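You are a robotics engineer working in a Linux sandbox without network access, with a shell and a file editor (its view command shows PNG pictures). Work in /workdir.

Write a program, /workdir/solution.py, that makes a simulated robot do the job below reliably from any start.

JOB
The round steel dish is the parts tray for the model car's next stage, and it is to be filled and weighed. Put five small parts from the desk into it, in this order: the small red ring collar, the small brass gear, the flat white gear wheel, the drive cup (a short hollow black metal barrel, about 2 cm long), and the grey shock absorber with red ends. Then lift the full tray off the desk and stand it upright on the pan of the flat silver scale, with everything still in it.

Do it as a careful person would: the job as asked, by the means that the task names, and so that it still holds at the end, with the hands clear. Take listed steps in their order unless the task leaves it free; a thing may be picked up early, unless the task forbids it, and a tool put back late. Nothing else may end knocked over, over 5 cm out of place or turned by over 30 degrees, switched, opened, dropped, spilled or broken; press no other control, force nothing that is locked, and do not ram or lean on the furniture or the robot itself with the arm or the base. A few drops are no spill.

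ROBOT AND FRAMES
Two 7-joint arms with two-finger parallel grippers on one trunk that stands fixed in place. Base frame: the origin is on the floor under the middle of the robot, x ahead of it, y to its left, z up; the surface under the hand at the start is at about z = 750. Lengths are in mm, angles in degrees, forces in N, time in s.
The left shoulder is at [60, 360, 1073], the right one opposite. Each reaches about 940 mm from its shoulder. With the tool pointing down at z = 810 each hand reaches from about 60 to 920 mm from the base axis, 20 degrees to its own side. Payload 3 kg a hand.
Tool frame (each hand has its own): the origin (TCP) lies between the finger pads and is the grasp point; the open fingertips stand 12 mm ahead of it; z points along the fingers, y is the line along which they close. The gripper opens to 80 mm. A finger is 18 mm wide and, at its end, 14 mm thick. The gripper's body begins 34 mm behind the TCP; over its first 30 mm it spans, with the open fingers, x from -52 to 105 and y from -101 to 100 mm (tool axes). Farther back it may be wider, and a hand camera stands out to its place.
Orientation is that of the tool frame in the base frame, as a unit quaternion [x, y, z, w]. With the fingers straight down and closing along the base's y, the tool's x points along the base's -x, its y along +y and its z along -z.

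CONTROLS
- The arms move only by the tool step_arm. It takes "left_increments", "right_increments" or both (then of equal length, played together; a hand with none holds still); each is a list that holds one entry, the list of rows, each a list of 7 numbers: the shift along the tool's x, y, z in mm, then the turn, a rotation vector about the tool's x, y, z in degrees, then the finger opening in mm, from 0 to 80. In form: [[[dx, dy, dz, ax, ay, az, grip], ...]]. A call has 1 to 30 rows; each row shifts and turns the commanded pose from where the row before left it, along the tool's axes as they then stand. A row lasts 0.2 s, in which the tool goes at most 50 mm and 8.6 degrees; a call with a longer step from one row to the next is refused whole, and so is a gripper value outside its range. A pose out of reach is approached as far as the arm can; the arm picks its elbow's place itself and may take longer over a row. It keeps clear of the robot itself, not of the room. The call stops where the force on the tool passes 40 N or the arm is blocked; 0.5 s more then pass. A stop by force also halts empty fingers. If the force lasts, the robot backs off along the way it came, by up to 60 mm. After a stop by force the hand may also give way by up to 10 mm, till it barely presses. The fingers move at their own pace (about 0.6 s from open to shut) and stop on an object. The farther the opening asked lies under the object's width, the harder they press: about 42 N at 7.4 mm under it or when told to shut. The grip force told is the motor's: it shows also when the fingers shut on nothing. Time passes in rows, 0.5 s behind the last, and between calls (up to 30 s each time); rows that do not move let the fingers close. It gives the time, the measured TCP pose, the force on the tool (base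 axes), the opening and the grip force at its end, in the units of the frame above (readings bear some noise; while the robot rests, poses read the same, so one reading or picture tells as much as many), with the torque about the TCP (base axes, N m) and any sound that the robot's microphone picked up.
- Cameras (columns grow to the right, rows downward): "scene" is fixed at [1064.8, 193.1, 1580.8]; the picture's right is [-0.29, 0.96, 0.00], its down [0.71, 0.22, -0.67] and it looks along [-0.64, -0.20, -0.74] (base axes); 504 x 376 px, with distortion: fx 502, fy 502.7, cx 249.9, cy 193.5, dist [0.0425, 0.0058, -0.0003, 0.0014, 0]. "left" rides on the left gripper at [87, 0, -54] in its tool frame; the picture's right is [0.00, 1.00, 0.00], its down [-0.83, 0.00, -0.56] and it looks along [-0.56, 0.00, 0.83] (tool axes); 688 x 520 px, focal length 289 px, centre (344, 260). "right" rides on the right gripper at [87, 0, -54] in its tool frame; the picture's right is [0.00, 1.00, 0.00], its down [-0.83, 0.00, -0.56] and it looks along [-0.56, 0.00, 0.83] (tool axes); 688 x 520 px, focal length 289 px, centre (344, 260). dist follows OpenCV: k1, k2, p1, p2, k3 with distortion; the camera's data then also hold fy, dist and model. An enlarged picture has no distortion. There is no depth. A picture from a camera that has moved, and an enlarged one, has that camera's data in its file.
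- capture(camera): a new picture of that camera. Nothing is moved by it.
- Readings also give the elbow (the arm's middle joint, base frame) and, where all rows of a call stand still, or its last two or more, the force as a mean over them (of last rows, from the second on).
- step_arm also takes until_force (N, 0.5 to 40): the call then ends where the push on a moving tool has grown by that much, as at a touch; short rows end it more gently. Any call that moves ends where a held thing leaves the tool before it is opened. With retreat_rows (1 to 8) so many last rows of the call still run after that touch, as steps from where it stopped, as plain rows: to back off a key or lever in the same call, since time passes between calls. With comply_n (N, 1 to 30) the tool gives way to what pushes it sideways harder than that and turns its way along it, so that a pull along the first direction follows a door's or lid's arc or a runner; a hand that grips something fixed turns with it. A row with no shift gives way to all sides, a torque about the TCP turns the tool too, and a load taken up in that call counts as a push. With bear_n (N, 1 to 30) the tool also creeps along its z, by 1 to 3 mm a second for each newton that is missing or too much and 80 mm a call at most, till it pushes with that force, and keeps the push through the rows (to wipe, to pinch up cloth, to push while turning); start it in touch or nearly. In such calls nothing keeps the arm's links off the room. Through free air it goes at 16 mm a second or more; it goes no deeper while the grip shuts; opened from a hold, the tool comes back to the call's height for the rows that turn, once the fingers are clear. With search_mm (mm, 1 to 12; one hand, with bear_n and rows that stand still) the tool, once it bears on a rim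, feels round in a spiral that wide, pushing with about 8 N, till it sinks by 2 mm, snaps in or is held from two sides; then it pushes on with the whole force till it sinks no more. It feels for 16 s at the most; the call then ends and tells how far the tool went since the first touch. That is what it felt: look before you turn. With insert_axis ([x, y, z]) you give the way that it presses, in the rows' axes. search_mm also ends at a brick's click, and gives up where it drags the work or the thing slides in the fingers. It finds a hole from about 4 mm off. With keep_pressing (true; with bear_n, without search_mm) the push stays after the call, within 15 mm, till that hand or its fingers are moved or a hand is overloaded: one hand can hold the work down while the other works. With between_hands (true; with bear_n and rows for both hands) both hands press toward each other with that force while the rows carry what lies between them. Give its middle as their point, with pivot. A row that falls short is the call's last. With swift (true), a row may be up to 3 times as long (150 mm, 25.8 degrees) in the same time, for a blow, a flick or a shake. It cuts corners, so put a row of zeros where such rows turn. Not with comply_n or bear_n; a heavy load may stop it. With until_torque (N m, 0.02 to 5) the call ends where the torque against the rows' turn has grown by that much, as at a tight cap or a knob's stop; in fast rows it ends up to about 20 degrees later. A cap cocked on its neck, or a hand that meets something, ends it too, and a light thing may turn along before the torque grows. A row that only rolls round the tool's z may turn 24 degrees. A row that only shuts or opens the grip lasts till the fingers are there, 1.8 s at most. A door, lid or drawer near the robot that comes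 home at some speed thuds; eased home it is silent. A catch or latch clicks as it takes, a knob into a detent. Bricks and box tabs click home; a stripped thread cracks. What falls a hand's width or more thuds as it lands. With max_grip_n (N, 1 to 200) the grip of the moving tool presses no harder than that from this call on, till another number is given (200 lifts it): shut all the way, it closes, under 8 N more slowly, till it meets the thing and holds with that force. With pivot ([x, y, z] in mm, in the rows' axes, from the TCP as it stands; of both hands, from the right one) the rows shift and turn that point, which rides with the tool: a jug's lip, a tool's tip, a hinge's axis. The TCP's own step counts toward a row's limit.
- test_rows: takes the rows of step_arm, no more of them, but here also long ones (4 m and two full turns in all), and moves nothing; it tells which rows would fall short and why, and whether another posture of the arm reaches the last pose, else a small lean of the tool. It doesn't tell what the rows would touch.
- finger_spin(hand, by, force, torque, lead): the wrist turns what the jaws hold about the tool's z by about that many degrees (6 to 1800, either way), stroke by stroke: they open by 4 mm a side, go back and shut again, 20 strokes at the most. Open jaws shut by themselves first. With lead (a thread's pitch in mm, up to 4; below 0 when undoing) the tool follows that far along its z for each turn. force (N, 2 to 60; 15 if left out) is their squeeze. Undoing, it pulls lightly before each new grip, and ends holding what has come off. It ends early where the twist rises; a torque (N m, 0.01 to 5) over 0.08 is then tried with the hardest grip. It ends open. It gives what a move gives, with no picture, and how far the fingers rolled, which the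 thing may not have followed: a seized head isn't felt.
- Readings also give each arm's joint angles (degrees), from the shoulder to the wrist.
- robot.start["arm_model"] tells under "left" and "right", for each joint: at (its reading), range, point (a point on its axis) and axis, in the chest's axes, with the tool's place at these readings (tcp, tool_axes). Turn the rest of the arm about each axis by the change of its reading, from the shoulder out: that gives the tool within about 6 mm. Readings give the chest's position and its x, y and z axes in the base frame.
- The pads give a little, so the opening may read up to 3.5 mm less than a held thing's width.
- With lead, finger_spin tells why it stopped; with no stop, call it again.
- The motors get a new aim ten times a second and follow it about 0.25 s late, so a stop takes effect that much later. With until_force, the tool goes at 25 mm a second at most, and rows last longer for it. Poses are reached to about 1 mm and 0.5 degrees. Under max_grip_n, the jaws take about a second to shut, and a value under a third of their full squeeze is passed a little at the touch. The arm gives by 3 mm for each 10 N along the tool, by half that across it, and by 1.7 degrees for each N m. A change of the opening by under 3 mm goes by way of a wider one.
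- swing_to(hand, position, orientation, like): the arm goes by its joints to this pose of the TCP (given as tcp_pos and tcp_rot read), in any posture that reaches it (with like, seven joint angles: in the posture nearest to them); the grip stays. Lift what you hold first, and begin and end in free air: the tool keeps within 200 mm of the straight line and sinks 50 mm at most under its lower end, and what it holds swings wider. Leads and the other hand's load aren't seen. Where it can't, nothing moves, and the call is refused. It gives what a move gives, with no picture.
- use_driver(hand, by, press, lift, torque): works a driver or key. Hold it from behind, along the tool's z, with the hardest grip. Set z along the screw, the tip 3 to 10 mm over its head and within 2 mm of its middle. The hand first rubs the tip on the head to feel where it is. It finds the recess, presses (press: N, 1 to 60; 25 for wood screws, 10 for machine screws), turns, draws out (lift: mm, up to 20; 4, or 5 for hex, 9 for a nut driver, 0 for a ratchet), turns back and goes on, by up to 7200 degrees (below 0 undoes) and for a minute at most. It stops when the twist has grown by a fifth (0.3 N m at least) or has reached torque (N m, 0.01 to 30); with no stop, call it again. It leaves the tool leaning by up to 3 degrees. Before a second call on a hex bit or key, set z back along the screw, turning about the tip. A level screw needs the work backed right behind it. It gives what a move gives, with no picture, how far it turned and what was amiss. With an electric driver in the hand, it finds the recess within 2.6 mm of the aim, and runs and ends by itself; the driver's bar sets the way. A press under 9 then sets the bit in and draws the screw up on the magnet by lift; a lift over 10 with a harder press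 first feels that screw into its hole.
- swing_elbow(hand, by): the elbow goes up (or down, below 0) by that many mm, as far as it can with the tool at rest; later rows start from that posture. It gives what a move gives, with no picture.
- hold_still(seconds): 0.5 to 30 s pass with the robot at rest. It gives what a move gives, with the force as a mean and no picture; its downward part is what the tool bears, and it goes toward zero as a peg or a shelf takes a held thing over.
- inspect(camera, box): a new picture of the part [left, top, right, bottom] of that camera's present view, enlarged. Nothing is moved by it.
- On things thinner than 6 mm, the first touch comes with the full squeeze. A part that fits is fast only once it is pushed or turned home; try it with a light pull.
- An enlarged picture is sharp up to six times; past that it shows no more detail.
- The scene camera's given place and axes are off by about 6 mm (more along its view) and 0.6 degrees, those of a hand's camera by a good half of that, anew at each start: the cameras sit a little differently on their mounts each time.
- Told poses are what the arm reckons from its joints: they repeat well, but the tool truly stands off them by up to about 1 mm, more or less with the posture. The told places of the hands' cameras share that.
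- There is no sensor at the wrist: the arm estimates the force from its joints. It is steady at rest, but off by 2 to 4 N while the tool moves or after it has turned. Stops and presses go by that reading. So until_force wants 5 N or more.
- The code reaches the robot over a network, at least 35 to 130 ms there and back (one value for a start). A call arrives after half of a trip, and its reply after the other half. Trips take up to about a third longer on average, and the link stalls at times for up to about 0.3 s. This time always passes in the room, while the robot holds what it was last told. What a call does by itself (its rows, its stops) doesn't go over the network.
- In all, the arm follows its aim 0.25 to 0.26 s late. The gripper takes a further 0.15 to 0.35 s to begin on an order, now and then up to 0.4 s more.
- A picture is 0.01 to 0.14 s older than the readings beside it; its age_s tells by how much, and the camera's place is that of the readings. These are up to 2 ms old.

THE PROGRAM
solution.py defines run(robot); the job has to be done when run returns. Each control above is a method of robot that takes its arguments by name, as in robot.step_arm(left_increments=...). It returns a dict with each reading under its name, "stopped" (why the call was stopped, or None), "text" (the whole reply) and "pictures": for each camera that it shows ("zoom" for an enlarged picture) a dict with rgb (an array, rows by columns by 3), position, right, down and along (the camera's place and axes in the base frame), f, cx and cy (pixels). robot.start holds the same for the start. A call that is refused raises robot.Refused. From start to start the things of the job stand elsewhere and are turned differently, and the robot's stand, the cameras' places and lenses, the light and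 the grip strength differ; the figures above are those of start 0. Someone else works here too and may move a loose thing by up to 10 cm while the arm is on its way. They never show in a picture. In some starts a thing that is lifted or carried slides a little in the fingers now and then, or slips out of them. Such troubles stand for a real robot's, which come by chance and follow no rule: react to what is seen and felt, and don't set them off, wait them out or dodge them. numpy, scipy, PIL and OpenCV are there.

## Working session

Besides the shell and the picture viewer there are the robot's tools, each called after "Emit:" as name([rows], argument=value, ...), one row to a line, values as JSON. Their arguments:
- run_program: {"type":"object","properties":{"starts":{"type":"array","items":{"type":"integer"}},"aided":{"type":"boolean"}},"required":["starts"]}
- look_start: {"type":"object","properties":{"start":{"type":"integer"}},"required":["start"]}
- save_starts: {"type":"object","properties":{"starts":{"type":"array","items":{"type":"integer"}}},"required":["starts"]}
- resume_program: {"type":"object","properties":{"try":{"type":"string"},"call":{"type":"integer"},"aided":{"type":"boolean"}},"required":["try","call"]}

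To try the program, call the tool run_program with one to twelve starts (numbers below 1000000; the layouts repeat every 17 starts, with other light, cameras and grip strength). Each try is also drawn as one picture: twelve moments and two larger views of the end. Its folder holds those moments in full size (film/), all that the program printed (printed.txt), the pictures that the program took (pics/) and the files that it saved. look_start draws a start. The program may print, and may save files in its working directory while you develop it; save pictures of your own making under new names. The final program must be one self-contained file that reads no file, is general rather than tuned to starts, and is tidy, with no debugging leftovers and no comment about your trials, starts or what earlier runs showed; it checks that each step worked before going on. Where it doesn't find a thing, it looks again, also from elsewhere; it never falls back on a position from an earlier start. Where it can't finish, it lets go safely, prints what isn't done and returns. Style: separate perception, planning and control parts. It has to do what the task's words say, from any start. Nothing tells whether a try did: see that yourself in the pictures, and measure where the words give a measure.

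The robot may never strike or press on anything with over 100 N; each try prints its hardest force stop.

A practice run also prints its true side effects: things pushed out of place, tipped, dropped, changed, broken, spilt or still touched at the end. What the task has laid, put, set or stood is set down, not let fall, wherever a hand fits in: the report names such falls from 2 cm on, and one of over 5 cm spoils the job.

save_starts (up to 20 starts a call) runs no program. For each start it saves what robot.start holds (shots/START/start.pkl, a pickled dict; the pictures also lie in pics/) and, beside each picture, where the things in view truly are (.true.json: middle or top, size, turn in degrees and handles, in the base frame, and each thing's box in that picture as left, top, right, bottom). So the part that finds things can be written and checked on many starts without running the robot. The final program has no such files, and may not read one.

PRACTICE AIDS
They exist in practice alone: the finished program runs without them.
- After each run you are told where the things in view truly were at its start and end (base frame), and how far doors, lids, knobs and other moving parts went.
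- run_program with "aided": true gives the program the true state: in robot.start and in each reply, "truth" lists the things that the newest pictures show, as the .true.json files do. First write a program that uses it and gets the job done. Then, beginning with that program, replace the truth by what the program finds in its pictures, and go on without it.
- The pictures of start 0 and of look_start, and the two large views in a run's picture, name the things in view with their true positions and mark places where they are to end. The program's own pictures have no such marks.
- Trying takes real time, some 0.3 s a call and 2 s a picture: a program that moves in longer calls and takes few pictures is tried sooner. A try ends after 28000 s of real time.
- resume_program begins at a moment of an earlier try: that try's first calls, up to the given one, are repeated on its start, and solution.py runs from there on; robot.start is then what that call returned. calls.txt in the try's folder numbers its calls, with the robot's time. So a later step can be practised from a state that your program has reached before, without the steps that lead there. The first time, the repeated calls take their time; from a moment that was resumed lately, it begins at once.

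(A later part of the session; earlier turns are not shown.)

```bash
cd /workdir; ls; ls runs | tail -30; cat dev/build; cat dev/patch_fault.py; wc -l src/*.py
```

```text
dev
pics
runs
shots
solution.py
src
start0
view
007_start19
007_start20
007_start21
007_start22
007_start23
007_start25
007_start27
007_start29
007_start30
008_start30
009_start30
010_start30
011_start19
011_start3
011_start30
011_start9
012_start31
012_start32
012_start33
012_start35
012_start39
012_start40
012_start41
012_start43
012_start44
012_start45
013_start46
013_start47
013_start48
013_start52
#!/bin/bash
# build [patch files...]
cd /workdir; cat src/*.py "$@" > solution.py; python3 -m py_compile solution.py && rm -rf __pycache__; awk 'length>100{print FILENAME": "FNR": "length}' src/*.py; wc -l solution.py

# ---- development only: injected faults ----
_RNG=[None]; _DONE=set(); _ARMED=[None]
_P_DROP,_P_DISH,_P_MOVE=_FAULTS
def _rng(job):
    if _RNG[0] is None: _RNG[0]=np.random.default_rng(int(abs(job.arms[0].robot.start['left_tcp_pos'][0])*10))
    return _RNG[0]
def _once(job,key,p):
    if key in _DONE: return False
    _DONE.add(key); return _rng(job).random()<p
_follow0=Arm._follow
def _follow1(self,path,**o):
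    if _ARMED[0] and self.is_holding and not o and len(path)>2:
        _ARMED[0]-=1
        if _ARMED[0]==0:
            k=int(_RNG[0].integers(len(path)//3+1,len(path)+1)); _follow0(self,path[:k])
            _log('!! DROP at',self.pose.position)
            self.opening=self.width+_RNG[0].uniform(3.2,7); _follow0(self,[self.pose]); self.opening=0.0; _follow0(self,[self.pose]*2)
            if not self.is_holding: return False
            path=path[k:] or path[-1:]
    return _follow0(self,path,**o)
Arm._follow=_follow1
def _shift(job,name):
    r=_rng(job); t=job.desk.things[name]
    for _ in range(200):
        d=heading(r.uniform(0,360))*r.uniform(30,100); n=replace(t,foot=t.foot+d)
        if n.foot[0]<800 and (name==SCALE or all(o.outline_distance(n.foot)>t.shape.length/2+5 for o in job.desk.obstacles(name,*[p for p in PARTS if job.desk.is_packed(p)]))): break
    _log('!! MOVED',name,-d); job.desk.note(n,True)
_carry0=Job.carry
def _carry1(self,arm,grasp,goal):
    if _once(self,('drop',grasp.thing.name),_P_DROP): _ARMED[0]=2
    elif _once(self,('dishmove',grasp.thing.name),_P_MOVE/2):
        d0=self.desk.dish.foot; _shift(self,DISH); return 'again'
    r=_carry0(self,arm,grasp,goal); _ARMED[0]=None; return r
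def _carry2(self,arm,grasp,goal):
    if _once(self,('drop',grasp.thing.name),_P_DROP): _ARMED[0]=2
    r=_carry0(self,arm,grasp,goal); _ARMED[0]=None; return r
Job.carry=_carry2
_cid0=Job.carry_into_dish
def _cid1(self,arm,grasp):
    if _once(self,('dishmove',grasp.thing.name),_P_MOVE/2): _shift(self,DISH)
    return _cid0(self,arm,grasp)
Job.carry_into_dish=_cid1
_cd0=Job.carry_dish
def _cd1(self,arm,grasp,target):
    if _once(self,'d1',_P_DISH) or _once(self,'d2',_P_DISH/2): _ARMED[0]=int(_rng(self).choice([2,3,4,4,5,5]))
    elif _once(self,'sm',_P_MOVE): _shift(self,SCALE); target=self.desk.scale.place(PAN_PLACE)
    r=_cd0(self,arm,grasp,target); _ARMED[0]=None; return r
Job.carry_dish=_cd1
_tr0=Job.transfer
def _tr1(self,name):
    if _once(self,('move',name),_P_MOVE): _shift(self,name)
    return _tr0(self,name)
Job.transfer=_tr1
  183 src/0_head.py
  501 src/1_perception.py
  327 src/2_planning.py
  580 src/3_control.py
 1591 total
```

```bash
cd /workdir; cat src/0_head.py src/1_perception.py
```

```text
"""Fill the steel parts tray with five small parts, then stand it on the scale.

Lengths are in mm and angles in degrees; places are in the robot's base frame.
"""

import itertools
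from dataclasses import dataclass, replace

import cv2
import numpy as np
from scipy import ndimage, optimize
from scipy.spatial import KDTree
from scipy.spatial.transform import Rotation


# ======================================================================================
# The things of the job
# ======================================================================================

@dataclass(frozen=True)
class Shape:
    """An upright prism on a rounded rectangle."""

    length: float
    width: float
    height: float
    corner: float

    @property
    def is_round(self):
        return self.length == self.width


COLLAR, PINION, WHEEL = "red collar", "brass gear", "white gear wheel"
CUP, SHOCK = "drive cup", "shock absorber"
DISH, SCALE = "parts tray", "scale"
PARTS = (COLLAR, PINION, WHEEL, CUP, SHOCK)

SHAPES = {
    COLLAR: Shape(12, 12, 6, 6),
    PINION: Shape(13, 13, 5, 6.5),
    WHEEL: Shape(24, 24, 5, 12),
    CUP: Shape(12, 12, 18, 6),
    SHOCK: Shape(59, 14, 14, 6),
    DISH: Shape(103, 103, 21, 51.5),
    SCALE: Shape(220, 170, 18, 5),
}
LYING_CUP = Shape(18, 12, 12, 1)
BUTTON = Shape(18, 18, 21, 9)

DESK_Z = 750.0
DISH_FLOOR = 4.0            # height of the dish's floor over its foot
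DISH_FLOOR_RADIUS = 42.0
DISH_SLOPE = 20.0           # lean of its wall from the vertical
PAN_PLACE = (18.0, 0.0, 18.0)       # in the scale's frame, whose x points away from the display
PAN_HALF_SIZE = 70.0
DISPLAY_PLACE = (-86.0, 0.0, 0.0)
BUTTON_PLACE = (-86.0, -55.0, 0.0)

TIP = 12.0                  # the fingertips stand this far ahead of the TCP
FINGER_HALF_WIDTH = 9.0
FINGER_THICKNESS = 14.0

UP = np.array([0.0, 0.0, 1.0])


def heading(angle):
    """The level unit vector at this angle from the base's x."""
    return np.array([np.cos(np.radians(angle)), np.sin(np.radians(angle)), 0.0])


def bearing(vector):
    return float(np.degrees(np.arctan2(vector[1], vector[0])))


def wrap(angle):
    return (angle + 180.0) % 360.0 - 180.0


def spin(angle):
    return Rotation.from_euler("z", angle, degrees=True)


def lean_towards(direction, angle):
    """The turn that tips an upright thing's top towards a bearing."""
    return Rotation.from_rotvec(heading(direction + 90) * angle, degrees=True)


def at_height(point, z):
    return np.array([point[0], point[1], z], float)


def level_distance(a, b):
    return np.linalg.norm(np.asarray(a)[..., :2] - np.asarray(b)[..., :2], axis=-1)


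def finger_points(opening):
    """Points on the fingers' tips and backs, in the tool frame."""
    profile = [(depth, TIP) for depth in np.linspace(0, FINGER_THICKNESS, 4)]
    profile += [(FINGER_THICKNESS, 5), (FINGER_THICKNESS, -2), (17, -6), (20, -10), (25, -18)]
    return np.array([(x, side * (opening / 2 + depth), z)
                     for x in np.linspace(-FINGER_HALF_WIDTH, FINGER_HALF_WIDTH, 5)
                     for side in (-1, 1) for depth, z in profile])


# The underside of the gripper's body and of the camera's arm, in the tool frame.
BODY_POINTS = np.array([(x, y, -34.0) for x in (-25, 0, 25) for y in np.linspace(-101, 101, 11)]
                       + [(x, y, -34.0) for x in (-52, 50, 78, 105) for y in (-20, 20)])


@dataclass(frozen=True, eq=False)
class Pose:
    position: np.ndarray
    rotation: Rotation

    def apply(self, points):
        return self.position + np.asarray(points, float) @ self.rotation.as_matrix().T

    def locate(self, points):
        """Base-frame points in this pose's own frame."""
        return (np.asarray(points, float) - self.position) @ self.rotation.as_matrix()

    def shifted(self, shift):
        return Pose(self.position + shift, self.rotation)

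    def at_height(self, z):
        return Pose(at_height(self.position, z), self.rotation)


@dataclass(frozen=True, eq=False)
class Thing:
    """Where a thing was seen; foot is the middle of its underside."""

    name: str
    shape: Shape
    foot: np.ndarray
    yaw: float = 0.0
    score: float = 1.0
    tilt: Rotation = Rotation.identity()

    def place(self, points):
        """Points of the thing's own frame in the base frame."""
        return Pose(self.foot, self.tilt * spin(self.yaw)).apply(points)

    def outline_distance(self, points):
        """Level distance of points from the outline, negative inside it."""
        offset = np.asarray(points)[..., :2] - self.foot[:2]
        corner = self.shape.corner
        along = np.abs(offset @ heading(self.yaw)[:2]) - self.shape.length / 2 + corner
        across = np.abs(offset @ heading(self.yaw + 90)[:2]) - self.shape.width / 2 + corner
        outside = np.hypot(np.maximum(along, 0), np.maximum(across, 0))
        return outside + np.minimum(np.maximum(along, across), 0) - corner

    def clearance(self, points):
        """How far points are beside or above the thing."""
        above = points[..., 2] - self.foot[2] - self.shape.height
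        return np.maximum(self.outline_distance(points), above)


def is_over_dish(place, dish):
    return dish is not None and level_distance(place, dish.foot) < DISH_FLOOR_RADIUS + 3


def support_height(place, dish, scale):
    """The height of whatever a small part stands on at a place."""
    if is_over_dish(place, dish):
        return dish.foot[2] + DISH_FLOOR
    if scale is not None and scale.outline_distance(place) < 0:
        return DESK_Z + scale.shape.height
    return DESK_Z


def resting_dish(place, scale):
    """The dish at rest over a place: on the desk, on the scale, or across the scale's edge."""
    gap = np.inf if scale is None else scale.outline_distance(place)
    if not 0 < gap < DISH_FLOOR_RADIUS:
        return Thing(DISH, SHAPES[DISH], at_height(place, support_height(place, None, scale)))
    downhill = bearing(scale.outline_distance(np.asarray(place)[:2] + np.eye(2)) - gap)
    slope = np.arctan2(scale.shape.height, gap + DISH_FLOOR_RADIUS)
    return Thing(DISH, SHAPES[DISH], at_height(place, DESK_Z + DISH_FLOOR_RADIUS * np.sin(slope)),
                 tilt=lean_towards(downhill, np.degrees(slope)))


# ======================================================================================
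# Perception
# ======================================================================================

RIM_RADIUS, RIM_HEIGHT = 49.7, 20.0     # of the dish's visible edge
MIN_SCORE = {COLLAR: 0.5, PINION: 0.4, WHEEL: 0.48, CUP: 0.45, SHOCK: 0.35, DISH: 0.45, SCALE: 0.55}


def ramp(value, low, high):
    return np.clip((value - low) / (high - low), 0.0, 1.0)


def blur(image, sigma):
    return cv2.GaussianBlur(image, (0, 0), sigma)


def sample(image, pixels):
    return ndimage.map_coordinates(image, pixels.T[::-1], order=1).T


def circle(radius, z=0.0, count=36):
    return np.array([heading(angle) * radius + UP * z
                     for angle in np.arange(count) * 360 / count])


def square_grid(centre, reach, step):
    span = np.arange(-reach, reach + step / 2, step)
    return centre + np.stack(np.meshgrid(span, span, [0.0]), axis=-1).reshape(-1, 3)


def peaks(image, spacing, least, count):
    """Columns and rows of the highest local maxima."""
    tops = (image >= cv2.dilate(image, np.ones((spacing, spacing)))) & (image > least)
    rows, columns = np.nonzero(tops)
    chosen = []
    for index in np.argsort(-image[rows, columns])[:50 * count]:
        pixel = np.array([columns[index], rows[index]], float)
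        if all(np.abs(pixel - other).max() > spacing / 2 for other in chosen):
            chosen.append(pixel)
    return chosen[:count]


def climb(score, start, steps):
    """The nearby maximum of a function, and its value."""
    start = np.asarray(start, float)
    simplex = np.vstack([start, start + np.diag(steps)])
    result = optimize.minimize(lambda x: -score(x), start, method="Nelder-Mead", options={
        "initial_simplex": simplex, "xatol": 0.05, "fatol": 1e-3, "maxfev": 80 * len(start)})
    return result.x, -float(result.fun)


def is_good(match):
    return match is not None and match.score > MIN_SCORE[match.name]


def best_match(matches):
    """The best of the matches that are good enough, or None."""
    return max(filter(is_good, matches), key=lambda match: match.score, default=None)


def told_mount(picture, tool):
    """The camera's pose in the tool frame, as the robot tells it."""
    axes = np.array([picture[key] for key in ("right", "down", "along")])
    return Pose(tool.locate(picture["position"]),
                tool.rotation.inv() * Rotation.from_matrix(axes.T))


class View:
    """A hand camera's picture; mount is the camera's pose in the tool frame."""

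    def __init__(self, picture, tool, opening, mount):
        self.picture, self.tool, self.opening = picture, tool, opening
        self.rgb = np.ascontiguousarray(picture["rgb"])
        self.focal = picture["f"]
        self.middle = np.array([picture["cx"], picture["cy"]]) - 0.5
        self.position = tool.apply(mount.position)
        self.axes = (tool.rotation * mount.rotation).as_matrix().T
        self.unhidden = np.ones(self.rgb.shape[:2], np.uint8)
        self._hide_hand()

    def project(self, points):
        seen = (points - self.position) @ self.axes.T
        return self.middle + self.focal * seen[..., :2] / np.maximum(seen[..., 2:], 1.0)

    def pixel_size(self, point):
        """How many millimetres a pixel spans at a point."""
        return max((point - self.position) @ self.axes[2], 1.0) / self.focal

    def hide(self, corners):
        """Leave out of account what a convex body with these corners covers."""
        cv2.fillConvexPoly(self.unhidden, cv2.convexHull(self.project(corners).astype("i4")), 0)

    def _hide_hand(self):
        inner = self.opening / 2 - 1.5
        pieces = [[(y, z) for y in (-130, 130) for z in (-27, -45)]]
        for side in (-1, 1):
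            pieces.append([(side * (inner + y), z) for y in (0, 17) for z in (TIP, -6)])
            pieces.append([(side * (inner + y), z)
                           for y, z in ((6, -2), (17, 0), (29, -18), (29, -34), (6, -34))])
        for piece in pieces:
            self.hide(self.tool.apply([(x, y, z) for x in (-11, 11) for y, z in piece]))


def pad_edges(opening, side):
    """Points on the edges of a finger's pad, and the way out of it, in the tool frame."""
    face, root, end, back = 9.4, -5.6, 9.4, opening / 2 + 8.7
    edges = np.array([[(face, back, root), (face, back, end), (0, 1, 0)],
                      [(face, back, end), (face, opening / 2, end), (0, 0, 1)],
                      [(face, back - 0.9, root), (-face, back - 0.9, root), (0, 0.7, -0.7)]])
    edges = edges * [1, side, 1]
    share = np.linspace(0.12, 0.88, 10)[:, None]
    return (np.vstack([a + share * (b - a) for a, b, _ in edges]),
            np.repeat(edges[:, 2], len(share), axis=0))


def measure_mount(view):
    """The camera's true pose on the gripper, from where it sees the pads, and how clearly."""
    light = blur(np.sqrt(view.rgb.astype(np.float32).mean(axis=2)), 0.7)
    pads = [pad_edges(view.opening, side) for side in (-1, 1)]
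    told = told_mount(view.picture, view.tool)

    def mount(error):
        return Pose(told.position + error[:3],
                    Rotation.from_rotvec(error[3:], degrees=True) * told.rotation)

    def project(error, points):
        seen = View(view.picture, view.tool, view.opening, mount(error))
        return seen.project(view.tool.apply(points))

    def contrast(error, line, out, shift=0.0):
        pale, dark = (sample(light, project(error, line + way) + shift) for way in (out, -out))
        return np.tanh((pale - dark) / 3).mean(axis=-1)

    offsets = np.array(list(itertools.product(np.arange(-15.0, 16.0), repeat=3)))
    scores = sum(contrast(np.zeros(6), line - offsets[:, None], out) for line, out in pads)
    rough = np.r_[offsets[np.argmax(scores)], 0, 0, 0]
    shifts, scores = zip(*(climb(lambda x: contrast(rough, line, out / 2, x), [0, 0], [1, 1])
                           for line, out in pads))
    middles = np.array([line.mean(axis=0) for line, _ in pads])
    pixels = project(rough, middles) + shifts

    def misfit(error):
        return np.r_[(project(error, middles) - pixels).ravel() / 0.2,
                     error[:3] / 3.5, error[3:] / 0.3]

    return mount(optimize.least_squares(misfit, np.zeros(6)).x), min(scores)


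class TopView:
    """A square of a level plane as a view shows it: columns along x, rows along y."""

    def __init__(self, view, centre, reach, pitch):
        self.camera, self.pitch = view.position, pitch
        self.origin = np.asarray(centre, float) - [reach, reach, 0]
        span = np.arange(int(2 * reach / pitch) + 1)
        source = view.project(self.place(np.stack(np.meshgrid(span, span), axis=-1)))
        source = np.clip(source, -10, 10000).astype("f4")
        smooth = blur(view.rgb.astype("f4"), np.clip(0.4 * pitch / view.pixel_size(centre), 0.3, 2))
        self.rgb = cv2.remap(smooth, source, None, cv2.INTER_LINEAR,
                             borderMode=cv2.BORDER_REPLICATE)
        valid = cv2.remap(view.unhidden, source, None, cv2.INTER_NEAREST)
        self.valid = cv2.erode(valid, np.ones((5, 5))).astype("f4")
        self._trace_edges()
        self._sort_colours()
        self.coloured = np.maximum.reduce([self.red, self.brass, self.blue, self.black])
        self.busy = np.maximum(self.coloured, ramp(self.edge_strength, 0.015, 0.045))

    def _trace_edges(self):
        """How much of a sharp edge each pixel is, and which way it runs; shadows are soft."""
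        light = np.log(self.rgb + 20)
        detail = blur(light, 0.7) - blur(light, 2.5)
        dx, dy = (cv2.Sobel(detail, -1, *order, scale=1 / 8) for order in ((1, 0), (0, 1)))
        xx, yy, xy = (blur(product.mean(axis=2), 0.8) for product in (dx * dx, dy * dy, dx * dy))
        energy = xx + yy
        grain = np.quantile(energy[self.valid > 0], 0.3) if self.valid.any() else 0.0
        weight = self.valid / (energy + 8 * grain + 0.006 ** 2)
        self.edge_strength = np.sqrt(energy) * self.valid
        self.edges = energy * weight
        self.edge_cos, self.edge_sin = (xx - yy) * weight, 2 * xy * weight

    def _sort_colours(self):
        """How red, brass, blue and black each pixel is, whatever the camera's colour cast."""
        smooth = blur(self.rgb, 0.6)
        light = np.log(smooth + 6)
        grey = light.mean(axis=2)
        pale = (self.valid > 0) & (grey >= np.median(grey))
        cast = np.median(light[pale], axis=0) if pale.any() else np.zeros(3, "f4")
        warm = light[..., 0] - light[..., 1] - float(np.clip(cast[0] - cast[1], -0.15, 0.15))
        golden = light[..., 1] - light[..., 2] - float(np.clip(cast[1] - cast[2], -0.2, 0.2))
        lit = ramp(smooth[..., 0], 18, 32) * self.valid     # near black, hues mean nothing
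        self.red = ramp(warm, 0.3, 0.6) * ramp(warm - golden, 0.0, 0.2) * lit
< truncated lines 375-382 >
...f.jet = ramp(darkness, 1.1, 1.6) * self.black    # darker than shadows and printer's ink

    def place(self, pixels, height=0.0):
        """The points of the plane that lie under what the pixels show at a height over it."""
        pixels = np.asarray(pixels, float)
        points = self.origin + np.concatenate([pixels * self.pitch, 0 * pixels[..., :1]], axis=-1)
        share = height / (self.camera[2] - self.origin[2])
        return points + (self.camera - points) * [share, share, 0]

    def pixel(self, points):
        """Where points at any height show."""
        scale = (self.camera[2] - self.origin[2]) / (self.camera[2] - points[..., 2:])
        return (self.camera + (points - self.camera) * scale - self.origin)[..., :2] / self.pitch

    def sample(self, image, points):
        return sample(image, self.pixel(points))

    def erase_colours(self, corners):
        hull = cv2.convexHull(np.rint(self.pixel(corners)).astype("i4"))
        for colour in (self.red, self.brass, self.black, self.jet):
            cv2.fillConvexPoly(colour, hull, 0)

    def follows_edges(self, points, tangents, least_seen):
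        """How well the visible part of an outline lies along edges, from 0 to 1."""
        along = self.pixel(points + tangents) - self.pixel(points)
        normal = 2 * np.arctan2(along[:, 0], -along[:, 1])
        match = (self.sample(self.edge_cos, points) * np.cos(normal)
                 + self.sample(self.edge_sin, points) * np.sin(normal))
        return match.sum() / max(self.sample(self.valid, points).sum(), least_seen * len(points))

    def outline_votes(self, points, tangents, least_seen):
        """The same for every place of an outline that lies in the plane."""
        offsets = np.rint(points[:, :2] / self.pitch).astype(int)
        half = np.abs(offsets).max()
        normal = 2 * np.arctan2(tangents[:, 0], -tangents[:, 1])

        def gather(image, weights):
            kernel = np.zeros((2 * half + 1,) * 2, "f4")
            np.add.at(kernel, (offsets[:, 1] + half, offsets[:, 0] + half), weights)
            return cv2.filter2D(image, -1, kernel, borderType=cv2.BORDER_CONSTANT)

        match = gather(self.edge_cos, np.cos(normal)) + gather(self.edge_sin, np.sin(normal))
        return match / np.maximum(gather(self.valid, 1.0), least_seen * len(points))


def rim_outline():
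    """Points and tangents on the dish's rim."""
    return circle(RIM_RADIUS, RIM_HEIGHT, 120), spin(90).apply(circle(1.0, 0, 120))


def find_dish(view, centre, reach, scale):
    """The dish within reach of a place, found by its rim, or None."""
    rim, tangents = rim_outline()

    def rate(top, place, nearer=0.0):
        dish = resting_dish(place, scale)
        points = dish.place(rim)
        points = points + (top.camera - points.mean(axis=0)) * nearer / 100
        return top.follows_edges(points, dish.tilt.apply(tangents), 0.6) - (nearer / 8) ** 2

    def refine(place):
        middle = resting_dish(place, scale).foot + UP * RIM_HEIGHT
        top = TopView(view, middle, 70, np.clip(view.pixel_size(middle), 0.5, 1.2))
        x, score = climb(lambda x: rate(top, x[:2], x[2]), [*place[:2], 0], [1, 1, 1])
        dish = resting_dish(x[:2], scale)
        crowded = top.sample(top.busy, dish.place(circle(RIM_RADIUS + 9, RIM_HEIGHT))).mean()
        painted = top.sample(top.blue + top.brass, dish.place(rim * [0.7, 0.7, 1])).mean()
        return replace(dish, score=score - 0.5 * crowded - painted)

    places, matches = square_grid(centre, reach, 2.5), []
    for level in sorted({support_height(place, None, scale) for place in places[::37]}):
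        top = TopView(view, at_height(centre, level + RIM_HEIGHT), reach + 55, 1.2)
        matches += [refine(top.place(pixel))
                    for pixel in peaks(top.outline_votes(rim, tangents, 0.6), 15, 0.15, 2)]
    if scale and not any(match.score > 0.65 for match in matches):
        gaps = scale.outline_distance(places)
        leaning = sorted(places[(gaps > 0) & (gaps < DISH_FLOOR_RADIUS)],
                         key=lambda place: rate(top, place))
        matches += map(refine, leaning[-3:])
    return best_match(matches)


def find_held_dish(view, foot):
    """How the dish hangs in the fingers that should hold it level at a place, or None."""
    rim, tangents = rim_outline()
    top, tool = TopView(view, foot + UP * RIM_HEIGHT, 80, 0.8), view.tool

    def dish_after(slide, *turn):
        tilt = Rotation.from_rotvec(tool.rotation.apply(turn), degrees=True)
        return Thing(DISH, SHAPES[DISH], tool.apply(UP * slide) + tilt.apply(foot - tool.position),
                     tilt=tilt)

    def rate(x):
        dish = dish_after(*x)
        return top.follows_edges(dish.place(rim), dish.tilt.apply(tangents), 0.6)

    guesses = itertools.product(range(-2, 11, 2), range(-8, 9, 2), range(-8, 9, 4), (-4, 0, 4))
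    fits = [climb(rate, guess, [1] * 4) for guess in sorted(guesses, key=rate)[-3:]]
    return best_match(replace(dish_after(*x), score=score) for x, score in fits)


def scale_outline():
    """Points and tangents on the edges of the scale's top, its display and its button."""
    points, tangents = [], []
    for middle, half_length, half_width, corner, step in (
            ((0, 0, 0), 109.5, 84.5, 16, 4), (DISPLAY_PLACE, 13, 29, 1, 3)):
        for angle in range(0, 360, 90):
            depth, half = (half_length, half_width)[::1 if angle % 180 == 0 else -1]
            for offset in np.arange(corner - half, half - corner, step):
                points.append(middle + heading(angle) * depth + heading(angle + 90) * offset)
                tangents.append(heading(angle + 90))
    points.extend(circle(8.5, 1.5, 48) + BUTTON_PLACE)
    tangents.extend(spin(90).apply(circle(1.0, 0.0, 48)))
    return np.array(points), np.array(tangents)


def find_scale(view, centre, reach, yaws=range(0, 360, 4)):
    """The scale within reach of a place, found by its edges, or None."""
    points, tangents = scale_outline()
    level = DESK_Z + SHAPES[SCALE].height
    coarse = TopView(view, at_height(centre, level), reach + 140, 2.5)

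    def rate(top, x):
        return top.follows_edges(spin(x[2]).apply(points) + at_height(x, level),
                                 spin(x[2]).apply(tangents), 0.5)

    def guess(yaw):
        votes = coarse.outline_votes(spin(yaw).apply(points), spin(yaw).apply(tangents), 0.5)
        _, score, _, pixel = cv2.minMaxLoc(votes)
        return score, (*coarse.place(pixel)[:2], yaw)

    matches = []
    for _, x in sorted(map(guess, yaws))[-4:]:
        for top in (coarse, TopView(view, at_height(x, level), 150, 1.5)):
            x, score = climb(lambda x: rate(top, x), x, [top.pitch] * 3)
        scale = Thing(SCALE, SHAPES[SCALE], at_height(x, DESK_Z), wrap(x[2]))
        on_button, beside_button = (
            top.sample(top.black, scale.place(circle(radius, BUTTON.height) + BUTTON_PLACE)).mean()
            for radius in (6, 15))
        button = ramp(on_button - beside_button, 0.0, 0.25)
        matches.append(replace(scale, score=0.8 * score + 0.2 * button))
    return best_match(matches)


def fit_silhouette(top, colour, core, foot, solid):
    """The place near foot where a convex solid best fills a patch of colour, and how well.

    The core is the purest of that colour.
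    """
    half = int(45 / top.pitch)
    corners = top.pixel(foot + solid)
    middle = corners.mean(axis=0)
    filled = np.zeros((2 * half + 1,) * 2, np.uint8)
    hull = cv2.convexHull(np.rint((corners - middle + half) * 16).astype("i4"))
    cv2.fillConvexPoly(filled, hull, 1, shift=4)
    away = cv2.distanceTransform(1 - filled, cv2.DIST_L2, 5) * top.pitch
    inside, around = (np.argwhere(mask)[:, ::-1] - half + middle
                      for mask in (away == 0, (away > 0.6) & (away < 3)))
    shift, score = climb(lambda x: sample(colour, inside + x).mean()
                         - sample(colour, around + x).mean(), [0, 0], [2, 2])

    # A patch that goes on beyond the silhouette belongs to some larger thing.
    patch = cv2.getRectSubPix(core, filled.shape, tuple(middle + shift))
    labels, _ = ndimage.label(blur(patch, 1.5 / top.pitch) > 0.6)
    spill = np.isin(labels, labels[(filled > 0) & (labels > 0)])[away > 3].sum() / len(inside)
    hidden = 1 - sample(top.valid, around + shift).mean()
    foot = top.place(top.pixel(foot + solid.mean(axis=0)) + shift, solid[:, 2].mean())
    return foot, score - 0.4 * ramp(spill, 0.1, 0.4) - hidden


def match_barrel(top, name, colour, core):
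    """Matches for a small round part of one colour; the cup may also lie on its side."""
    shape = SHAPES[name]
    radius = shape.width / 2
    upright = np.vstack([circle(radius), circle(radius, shape.height)])
    postures = [(shape, 0.0, upright)]
    if name == CUP:
        lying = upright[:, ::-1] + [-shape.height / 2, 0, radius]
        postures += [(LYING_CUP, yaw, spin(yaw).apply(lying)) for yaw in range(0, 180, 15)]
    blobs = blur(colour, 3.5 / top.pitch) - blur(colour, 10 / top.pitch)
    matches = []
    for pixel in peaks(blobs, int(12 / top.pitch), 0.15, 6):
        for posture, yaw, solid in postures:
            guess = top.place(pixel, posture.height / 2)
            foot, score = fit_silhouette(top, colour, core, guess, solid)
            matches.append(Thing(name, posture, foot, yaw, score - 0.04 * (posture is LYING_CUP)))
            if score < 0.2 and posture is shape:
                break
    return matches


def match_wheel(top):
    """Matches for the white wheel: a plain disc between a toothed rim and a hole."""
    height = SHAPES[WHEEL].height
    teeth, hole = circle(11.0, height), circle(2.4, height, 12)
    disc = np.vstack([circle(radius, height, 18) for radius in (5.5, 7.5)])
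    texture = blur(np.log1p(top.edge_strength / 0.0015), 0.7 / top.pitch)

    def rate(place):
        foot = at_height(place, top.origin[2])
        plain = top.sample(texture, foot + disc)
        rim, eye = (np.sort(np.tanh(top.sample(texture, foot + ring) - plain.mean()))
                    for ring in (teeth, hole))
        return ((rim.mean() + min(rim[:18].mean(), eye[:6].mean())) / 2
                - top.sample(top.coloured, foot + disc).mean())

    def ring_mean(radius):
        half = int(14 / top.pitch)
        kernel = np.zeros((2 * half + 1,) * 2, "f4")
        cv2.circle(kernel, (half, half), round(radius / top.pitch), 1.0, 2)
        return cv2.filter2D(top.edges, -1, kernel / kernel.sum())

    votes = np.minimum(ring_mean(11.3), ring_mean(2.5)) - ring_mean(6.7)
    fits = [climb(rate, top.place(pixel, height)[:2], [0.7, 0.7])
            for pixel in peaks(votes, int(12 / top.pitch), 0.1, 6)]
    return [Thing(WHEEL, SHAPES[WHEEL], at_height(x, top.origin[2]), 0.0, score)
            for x, score in fits]


def match_shock(top):
    """Matches for the shock absorber: a spring between red ends and black eyes."""
    def patch(along, across, radius):
        return np.array([(x, y, 7 + 0.6 * np.sqrt(radius ** 2 - y ** 2))
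                         for x in along for y in across])

    coils = ramp(top.edge_strength, 0.01, 0.06)
    marks = [(top.red, patch((17, 19, 21), (-5.5, -3, 0, 3, 5.5), 7)),
             (top.red, patch((-20, -19), (-5, -2, 2, 5), 7)),
             (top.black, patch((-28, -24.5, 24.5, 27.5), (-2, 0, 2), 3)),
             (coils * (1 - top.red), patch(range(-12, 11, 2), (-5, -2, 2, 5), 7))]
    beside = patch(range(-20, 21, 4), (-9.5, 9.5), 9.5)

    def rate(x):
        pose = Pose(at_height(x, top.origin[2]), spin(x[2]))
        means = [top.sample(image, pose.apply(points)).mean() for image, points in marks]
        return (np.prod(np.add(means, 0.01)) ** (1 / len(marks)) * (0.8 + 0.4 * min(*means, 0.5))
                - 0.15 * top.sample(coils, pose.apply(beside)).mean())

    matches = []
    for pixel in peaks(blur(top.red, 2.5 / top.pitch), int(10 / top.pitch), 0.3, 8):
        cap = top.place(pixel, 10.0)
        guesses = [(*(cap - heading(yaw) * 19)[:2], yaw) for yaw in range(0, 360, 6)]
        x, score = climb(rate, max(guesses, key=rate), [1.5, 1.5, 3])
        matches.append(Thing(SHOCK, SHAPES[SHOCK], at_height(x, top.origin[2]), wrap(x[2]), score))
    return matches


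def doubt(top, part):
    """How much speaks for a match being a piece of a tool, a print or a reflection instead."""
    def share(image, radii, z=0.0):
        return top.sample(image, part.foot + np.vstack([circle(r, z) for r in radii])).mean()

    against = 0.0
    if part.name == CUP:
        against += 0.2 - min(share(top.jet, (3, 5), 0.7 * part.shape.height), 0.2)
    if top.origin[2] == DESK_Z:
        around = part.shape.length / 2 + np.arange(8, 33, 4)
        against += 1.5 * max(share(top.busy, around) - 0.2, 0) + 3 * share(top.blue, around)
        against += 0.08 * (part.shape is LYING_CUP)
        if part.name in (COLLAR, CUP):
            close = max(part.shape.length, part.shape.height) / 2 + np.array([5, 7])
            against += 0.6 * max(share(top.busy, close, part.shape.height / 2) - 0.1, 0)
    return against


def match_parts(view, centre, reach, scale):
    """Matches for all parts within reach of a place that stand at that place's height."""
    top = TopView(view, centre, reach, 0.5)
    if scale:
        top.erase_colours(scale.place(circle(BUTTON.width / 2 + 4, BUTTON.height) + BUTTON_PLACE))
    shocks = match_shock(top)
    shock = best_match(shocks)
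    if shock:
        top.erase_colours(shock.place(np.vstack([
            circle(radius, along)[:, ::-1] + UP * 7
            for radius, along in ((4, -31), (8.5, -23), (8.5, 24), (4, 31))])))
    matches = (shocks + match_wheel(top) + match_barrel(top, COLLAR, top.red, top.red)
               + match_barrel(top, PINION, top.brass, top.brass)
               + match_barrel(top, CUP, top.black, top.jet))
    return [replace(match, score=match.score - doubt(top, match)) for match in matches]


def find_parts(view, centre, reach, dish, scale):
    """Matches for parts within reach of a place: on the desk, in the dish or on the scale."""
    supports = {}
    for place in square_grid(centre, reach, 10):
        supports.setdefault(support_height(place, dish, scale), []).append(place)
    matches = []
    for level, places in supports.items():
        low, high = np.min(places, axis=0), np.max(places, axis=0)
        middle, half = at_height((low + high) / 2, level), max(high - low) / 2 + 25
        matches += [match for match in match_parts(view, middle, half, scale)
                    if support_height(match.foot, dish, scale) == level
                    and np.abs(match.foot - centre)[:2].max() < reach]
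    return matches


def find_clutter(view, centre, reach):
    """The places within reach of a place that do not look like bare desk."""
    top = TopView(view, at_height(centre, DESK_Z), reach, 1.0)
    return top.place(np.argwhere(blur(top.busy, 1.2)[::3, ::3] > 0.4)[:, ::-1] * 3)
```

```bash
cd /workdir; cat src/2_planning.py
```

```text
# ======================================================================================
# Planning
# ======================================================================================

RELEASE_GAP = 4.5           # the fingers open by this much to let a part go
RIM_OPENING, RIM_THICKNESS = 16.0, 4.5
SKIM_HEIGHT = 9.0           # the dish is carried this low, so that a slip spills nothing
LEANS = (0, 3, 6, 10, 15, 20, 25)
POINTING_DOWN = Rotation.from_quat([0.0, 1.0, 0.0, 0.0])

# How far over a part's foot the fingertips grip it.
TIP_HEIGHT = {COLLAR: 0.7, PINION: 0.7, WHEEL: 0.7, CUP: 7.5, SHOCK: 1.5}

# Places on the dish's floor that leave room for the fingers at every step, and the
# direction in which the rim then stays free to be gripped.
LAYOUT = {COLLAR: (4, 15), PINION: (24, 2), WHEEL: (-18, 7), CUP: (19, 19), SHOCK: (1, -15)}
LAYOUT_FREE_SIDE = 120.0


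@dataclass(frozen=True, eq=False)
class Grasp:
    """How a thing, as it stands, is to be held."""

    thing: Thing
    pose: Pose
    opening: float
    width: float            # of the thing between the pads
    tip_height: float
    cost: float
    by_ends: bool = False

    @property
    def held_foot(self):
        """The held thing's foot in the tool frame."""
        foot = self.pose.locate(self.thing.foot)
        return foot if self.thing.name == DISH else foot * [1, 0, 1]


def tool_down(yaw):
    return spin(yaw) * POINTING_DOWN


def lean_and_yaw(rotation):
    """Split a tool orientation into a lean (rotation vector) applied after a yaw."""
    top = -rotation.apply(UP)
    lean = lean_towards(bearing(top), np.degrees(np.arccos(np.clip(top[2], -1, 1))))
    return lean.as_rotvec(degrees=True), bearing((lean.inv() * rotation).apply([-1, 0, 0]))


class Reach:
    """What one arm can reach, from the robot's own model of it."""

    STRETCH_MARGIN = 9.0
    ROLL_MARGIN = 22.0

    def __init__(self, start, side):
        model = start["arm_model"][side]
        joints, tcp = np.array(model["point"]), np.array(model["tcp"])
        self.shoulder = start["chest position"] + joints[0] @ np.array(start["chest axes"])
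        self.stretch = (np.linalg.norm(joints[3] - joints[0])
                        + np.linalg.norm(joints[4] - joints[3]) - self.STRETCH_MARGIN)
        wrist = np.array(model["tool_axes"]) @ (tcp - joints[4])
        self.wrist_back, self.wrist_aside = wrist[2], np.hypot(*wrist[:2])
        low, high = model["range"][6]
        _, yaw = lean_and_yaw(Rotation.from_quat(start[f"{side}_tcp_rot"]))
        to_middle = np.sign(model["axis"][6][2]) * ((low + high) / 2 - model["at"][6])
        self.roll_middle = wrap(yaw - bearing(tcp - joints[4]) + to_middle)
        self.roll_span = (high - low) / 2 - self.ROLL_MARGIN

    def outward(self, point):
        return bearing(point - self.shoulder)

    def wrist_yaw(self, pose):
        """The tool's yaw, counted so that it is continuous over the wrist's range."""
        middle = self.outward(pose.position) + self.roll_middle
        return middle + wrap(lean_and_yaw(pose.rotation)[1] - middle)

    def can_roll(self, pose):
        middle = self.outward(pose.position) + self.roll_middle
        return abs(self.wrist_yaw(pose) - middle) <= self.roll_span

    def can_stretch(self, positions, rotation):
        axis = rotation.apply(UP)
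        flange = positions - self.wrist_back * axis - self.shoulder
        along = flange @ axis
        aside = np.sqrt(np.maximum(np.sum(flange ** 2, axis=-1) - along ** 2, 0))
        return np.hypot(along, aside - self.wrist_aside) <= self.stretch

    def allows(self, pose):
        return self.can_stretch(pose.position, pose.rotation) and self.can_roll(pose)

    def leaning_back(self, point, angle):
        """The lean that draws the wrist towards the shoulder, to reach farther."""
        return lean_towards(self.outward(point) + 180, angle)

    def least_lean(self, point):
        for angle in LEANS:
            if self.can_stretch(point, self.leaning_back(point, angle) * POINTING_DOWN):
                return angle
        return None


def clearance(points, obstacles):
    """The least clearance of each set of points (the last axis but one) from all obstacles."""
    least = np.full(points.shape[:-2], 100.0)
    for obstacle in obstacles:
        least = np.minimum(least, obstacle.clearance(points).min(axis=-1))
    return least


def clutter_clearance(points, clutter):
    return clutter.query(points[..., :2], distance_upper_bound=100)[0].min(axis=-1)


def shortfall(value, wanted):
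    return np.maximum(wanted - value, 0.0)


def outline_points(shape):
    """Points round a shape's foot and along its middle, in its own frame."""
    straight = (shape.length - shape.width) / 2
    centres = np.linspace(-straight, straight, 1 + int(np.ceil(straight / 3)))
    return np.array([heading(angle) * shape.width / 2 + [x, 0, 0]
                     for x in centres for angle in range(0, 360, 30)])


def repeats(pose, failures):
    """How many grasps much like this one have failed."""
    across = pose.rotation.apply([0, 1, 0])
    likeness = [across @ failure.rotation.apply([0, 1, 0]) for failure in failures
                if level_distance(pose.position, failure.position) < 20]
    return sum((like > 0.9) + (like < -0.9) / 2 for like in likeness)


def plan_view(reach, mount, point, height, near_yaw):
    """A pose with the tool pointing down whose camera sees a point from that height."""
    def option(turn, ahead):
        rotation = tool_down(near_yaw + turn)
        camera = point + (UP - heading(near_yaw + turn) * ahead) * height
        pose = Pose(camera - rotation.apply(mount.position), rotation)
        return abs(turn) + 400 * ahead + 1000 * (not reach.allows(pose)), pose

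    options = itertools.product(range(-180, 180, 20), np.arange(0.25, 1.3, 0.1))
    return min(itertools.starmap(option, options), key=lambda option: option[0])[1]


def plan_pick(reach, part, obstacles, clutter, failures, near_yaw):
    """The best way for an arm to take a part, or None if it is out of reach."""
    shape = part.shape
    tip_height = min(TIP_HEIGHT[part.name], 1.5 if shape is LYING_CUP else shape.height)
    if shape.is_round:
        ways = [(near_yaw + turn, shape.width, False) for turn in range(0, 360, 15)]
    else:
        ways = [(part.yaw + turn, shape.width, False) for turn in (0, 180)]
    if part.name == SHOCK:
        ways += [(part.yaw + turn, shape.length, True) for turn in (90, 270)]
    shifts = np.array([(x, y, 0.0) for x in (0, -2, 2) for y in (0, -1, 1, -2, 2)])
    best = None
    for lean, (yaw, width, by_ends) in itertools.product(LEANS, ways):
        if best and best.cost < 4 * lean:
            break
        rotation = reach.leaning_back(part.foot, lean) * tool_down(yaw)
        x_axis, y_axis, z_axis = rotation.as_matrix().T
        # A leaning tool grips with the lower corner of its pads.
        middle = part.foot + UP * shape.height / 2 + x_axis * np.clip(14 * x_axis[2], -5, 5)
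        for gap in (8.0, 5.0, 3.0):
            opening = width + 2 * gap
            fingers = rotation.apply(finger_points(opening))
            tcp_z = part.foot[2] + tip_height - fingers[:, 2].min()
            pose = Pose(middle + z_axis * (tcp_z - middle[2]) / z_axis[2], rotation)
            uneven = abs(y_axis[2]) * (opening + FINGER_THICKNESS)
            if uneven > 2.0 or not reach.allows(pose):
                continue
            positions = pose.apply(shifts)
            jaws = positions[:, None] + fingers
            body = positions[:, None] + rotation.apply(BODY_POINTS)
            tips = jaws[:, finger_points(opening)[:, 2] == TIP]
            room = np.minimum(clearance(jaws, obstacles), clearance(body, obstacles))
            slack = gap - np.abs(shifts[:, 1])
            costs = (4 * shortfall(room, 6) ** 2 + shortfall(room, 15)
                     + shortfall(clutter_clearance(tips, clutter), 6) ** 2
                     + shortfall(clutter_clearance(body, clutter), 6)
                     + 2 * shortfall(slack, 6) ** 2 + 3 * np.abs(shifts).sum(axis=1)
                     + 4 * lean + 10 * uneven + 100 * by_ends + 40 * repeats(pose, failures)
                     + abs(reach.wrist_yaw(pose) - near_yaw) / 15)
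            index = int(np.argmin(costs))
            if best is None or costs[index] < best.cost:
                best = Grasp(part, Pose(positions[index], rotation), opening, width,
                             tip_height, float(costs[index]), by_ends)
    return best


def plan_set_down(reach, grasp, spots, cost_of):
    """The tool pose that sets the held thing on the best of the spots, or None.

    cost_of rates each spot from the points of the thing and of the gripper there.
    """
    into_tool = grasp.pose.rotation.inv() * spin(grasp.thing.yaw)
    thing_points = into_tool.apply(outline_points(grasp.thing.shape))
    gripper_points = np.vstack([finger_points(grasp.width + RELEASE_GAP), BODY_POINTS])
    gripper_points = gripper_points - grasp.held_foot
    middle = spots.mean(axis=0)
    best, best_cost = None, np.inf
    for lean, turn in itertools.product(LEANS, range(0, 360, 10)):
        lean_cost = 2 * lean + 0.3 * lean ** 2
        if best_cost < lean_cost:
            break
        rotation = reach.leaning_back(middle, lean) * spin(turn) * grasp.pose.rotation
        to_tcp = -rotation.apply(grasp.held_foot)
        pose = Pose(middle + to_tcp, rotation)
        within = spots[reach.can_stretch(spots + to_tcp, rotation)]
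        if not len(within) or not reach.can_roll(pose):
            continue
        costs = cost_of(within, within[:, None] + rotation.apply(thing_points),
                        within[:, None] + rotation.apply(gripper_points))
        costs = costs + lean_cost + abs(reach.wrist_yaw(pose) - reach.wrist_yaw(grasp.pose)) / 20
        index = int(np.argmin(costs))
        if costs[index] < best_cost:
            best, best_cost = Pose(within[index] + to_tcp, rotation), costs[index]
    return best


def spots_around(centre, radius, step):
    spots = square_grid(centre, radius, step)
    return spots[level_distance(spots, centre) <= radius]


def plan_into_dish(reach, grasp, dish, free_side, obstacles):
    """Where in the dish the held part goes, given what is in and around it."""
    floor = dish.foot + UP * DISH_FLOOR
    wanted = floor + spin(free_side - LAYOUT_FREE_SIDE).apply([*LAYOUT[grasp.thing.name], 0])
    flat = [thing for thing in obstacles if thing.shape.height < 8]
    tall = [thing for thing in obstacles if thing.shape.height >= 8]

    def wall_room(points):
        rise = points[..., 2] - floor[2]
        inside = (DISH_FLOOR_RADIUS + rise * np.tan(np.radians(DISH_SLOPE))
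                  - level_distance(points, floor))
        return np.maximum(inside, rise + DISH_FLOOR - dish.shape.height).min(axis=-1)

    def cost_of(spots, part, gripper):
        return (2 * level_distance(spots, wanted)
                + 6 * shortfall(np.minimum(wall_room(part), wall_room(gripper)), 2.5) ** 2
                + 6 * shortfall(clearance(part, obstacles), 3.5) ** 2
                + 6 * shortfall(clearance(gripper, tall), 4) ** 2
                + np.minimum(4 * shortfall(clearance(gripper, flat), 1.5) ** 2, 50))

    return plan_set_down(reach, grasp, spots_around(floor, 28, 2), cost_of)


def free_spot(wanted, shape, obstacles, clutter):
    """A place on the desk near the wanted one, with room to grip a thing there."""
    spots = spots_around(at_height(wanted, DESK_Z), 150, 10)
    room = np.minimum(clearance(spots[:, None], obstacles),
                      clutter_clearance(spots[:, None], clutter))
    costs = level_distance(spots, wanted) + shortfall(room, shape.length / 2 + 30) ** 2
    return spots[np.argmin(costs)]


def plan_onto_desk(reach, grasp, spot, obstacles):
    return plan_set_down(reach, grasp, spot[None], lambda spots, part, gripper:
                         20 * shortfall(clearance(gripper, obstacles), 6) ** 2)


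def is_on_pan(dish, scale):
    offset = spin(-scale.yaw).apply(dish.foot - scale.place(PAN_PLACE))
    return np.abs(offset).max() < PAN_HALF_SIZE - dish.shape.width / 2


def rim_pose(dish, side, lean, turn):
    """The tool pose with the pads on both faces of the dish's wall at a bearing."""
    rotation = dish.tilt * lean_towards(side, lean) * tool_down(side + turn)
    wall = dish.place(heading(side) * 47.0 + UP * 15.0)
    return Pose(wall - rotation.apply(UP) * 5.5, rotation)


def plan_dish_landing(reach, grasp, target):
    """The tool pose that stands the held dish level on the target, or None."""
    dish = grasp.thing
    side = bearing(dish.tilt.inv().apply(grasp.pose.position - dish.foot))
    turn = lean_and_yaw(dish.tilt.inv() * grasp.pose.rotation)[1] - side
    poses = (rim_pose(Thing(DISH, dish.shape, target), side + swing, DISH_SLOPE, turn)
             for swing in sorted(range(-120, 121, 10), key=abs))
    return next(filter(reach.allows, poses), None)


def plan_dish_way(dish, target, scale, clutter):
    """Places of the dish's foot on its way to over the target; it rises only where it has to."""
    low, high = DESK_Z + SKIM_HEIGHT, DESK_Z + scale.shape.height + SKIM_HEIGHT
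    line = np.linspace(dish.foot, target, 2 + int(level_distance(dish.foot, target) / 4))
    room = np.minimum(scale.outline_distance(line), clutter_clearance(line[:, None], clutter))
    blocked = np.flatnonzero(room < dish.shape.width / 2 + FINGER_THICKNESS + 4)
    if not len(blocked):
        return [at_height(dish.foot, low), at_height(target, low)]
    if blocked[0] < 3:
        way = [at_height(dish.foot, high)]
    else:
        step = line[blocked[0] - 1]
        way = [at_height(dish.foot, low), at_height(step, low), at_height(step, high)]
    over_edge = line[room < DISH_FLOOR_RADIUS - 8][:1]
    return way + [at_height(place, high) for place in (*over_edge, target)]


def plan_rim_grasp(reach, dish, target, obstacles, failures):
    """The best pinch on the rim from which an arm also reaches the target, or None."""
    points = np.vstack([finger_points(RIM_OPENING), BODY_POINTS])
    best = None
    for side, lean, turn in itertools.product(range(0, 360, 10), (20, 17, 14), (-90, 90)):
        pose = rim_pose(dish, side, lean, turn)
        if not reach.allows(pose):
            continue
        room = clearance(pose.apply(points), obstacles)
        outward = reach.outward(dish.foot)
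        cost = (4 * shortfall(room, 6) ** 2 + shortfall(room, 12) + 2 * (DISH_SLOPE - lean)
                + 40 * repeats(pose, failures) + abs(wrap(side - outward - 180)) / 10
                + abs(reach.wrist_yaw(pose) - outward - reach.roll_middle) / 60)
        if best and best.cost < cost:
            continue
        grasp = Grasp(dish, pose, RIM_OPENING, RIM_THICKNESS, 0.0, cost)
        landing = plan_dish_landing(reach, grasp, target)
        if landing:
            cost += abs(reach.wrist_yaw(landing) - reach.wrist_yaw(pose)) / 4
            if best is None or cost < best.cost:
                best = replace(grasp, cost=cost)
    return best
```

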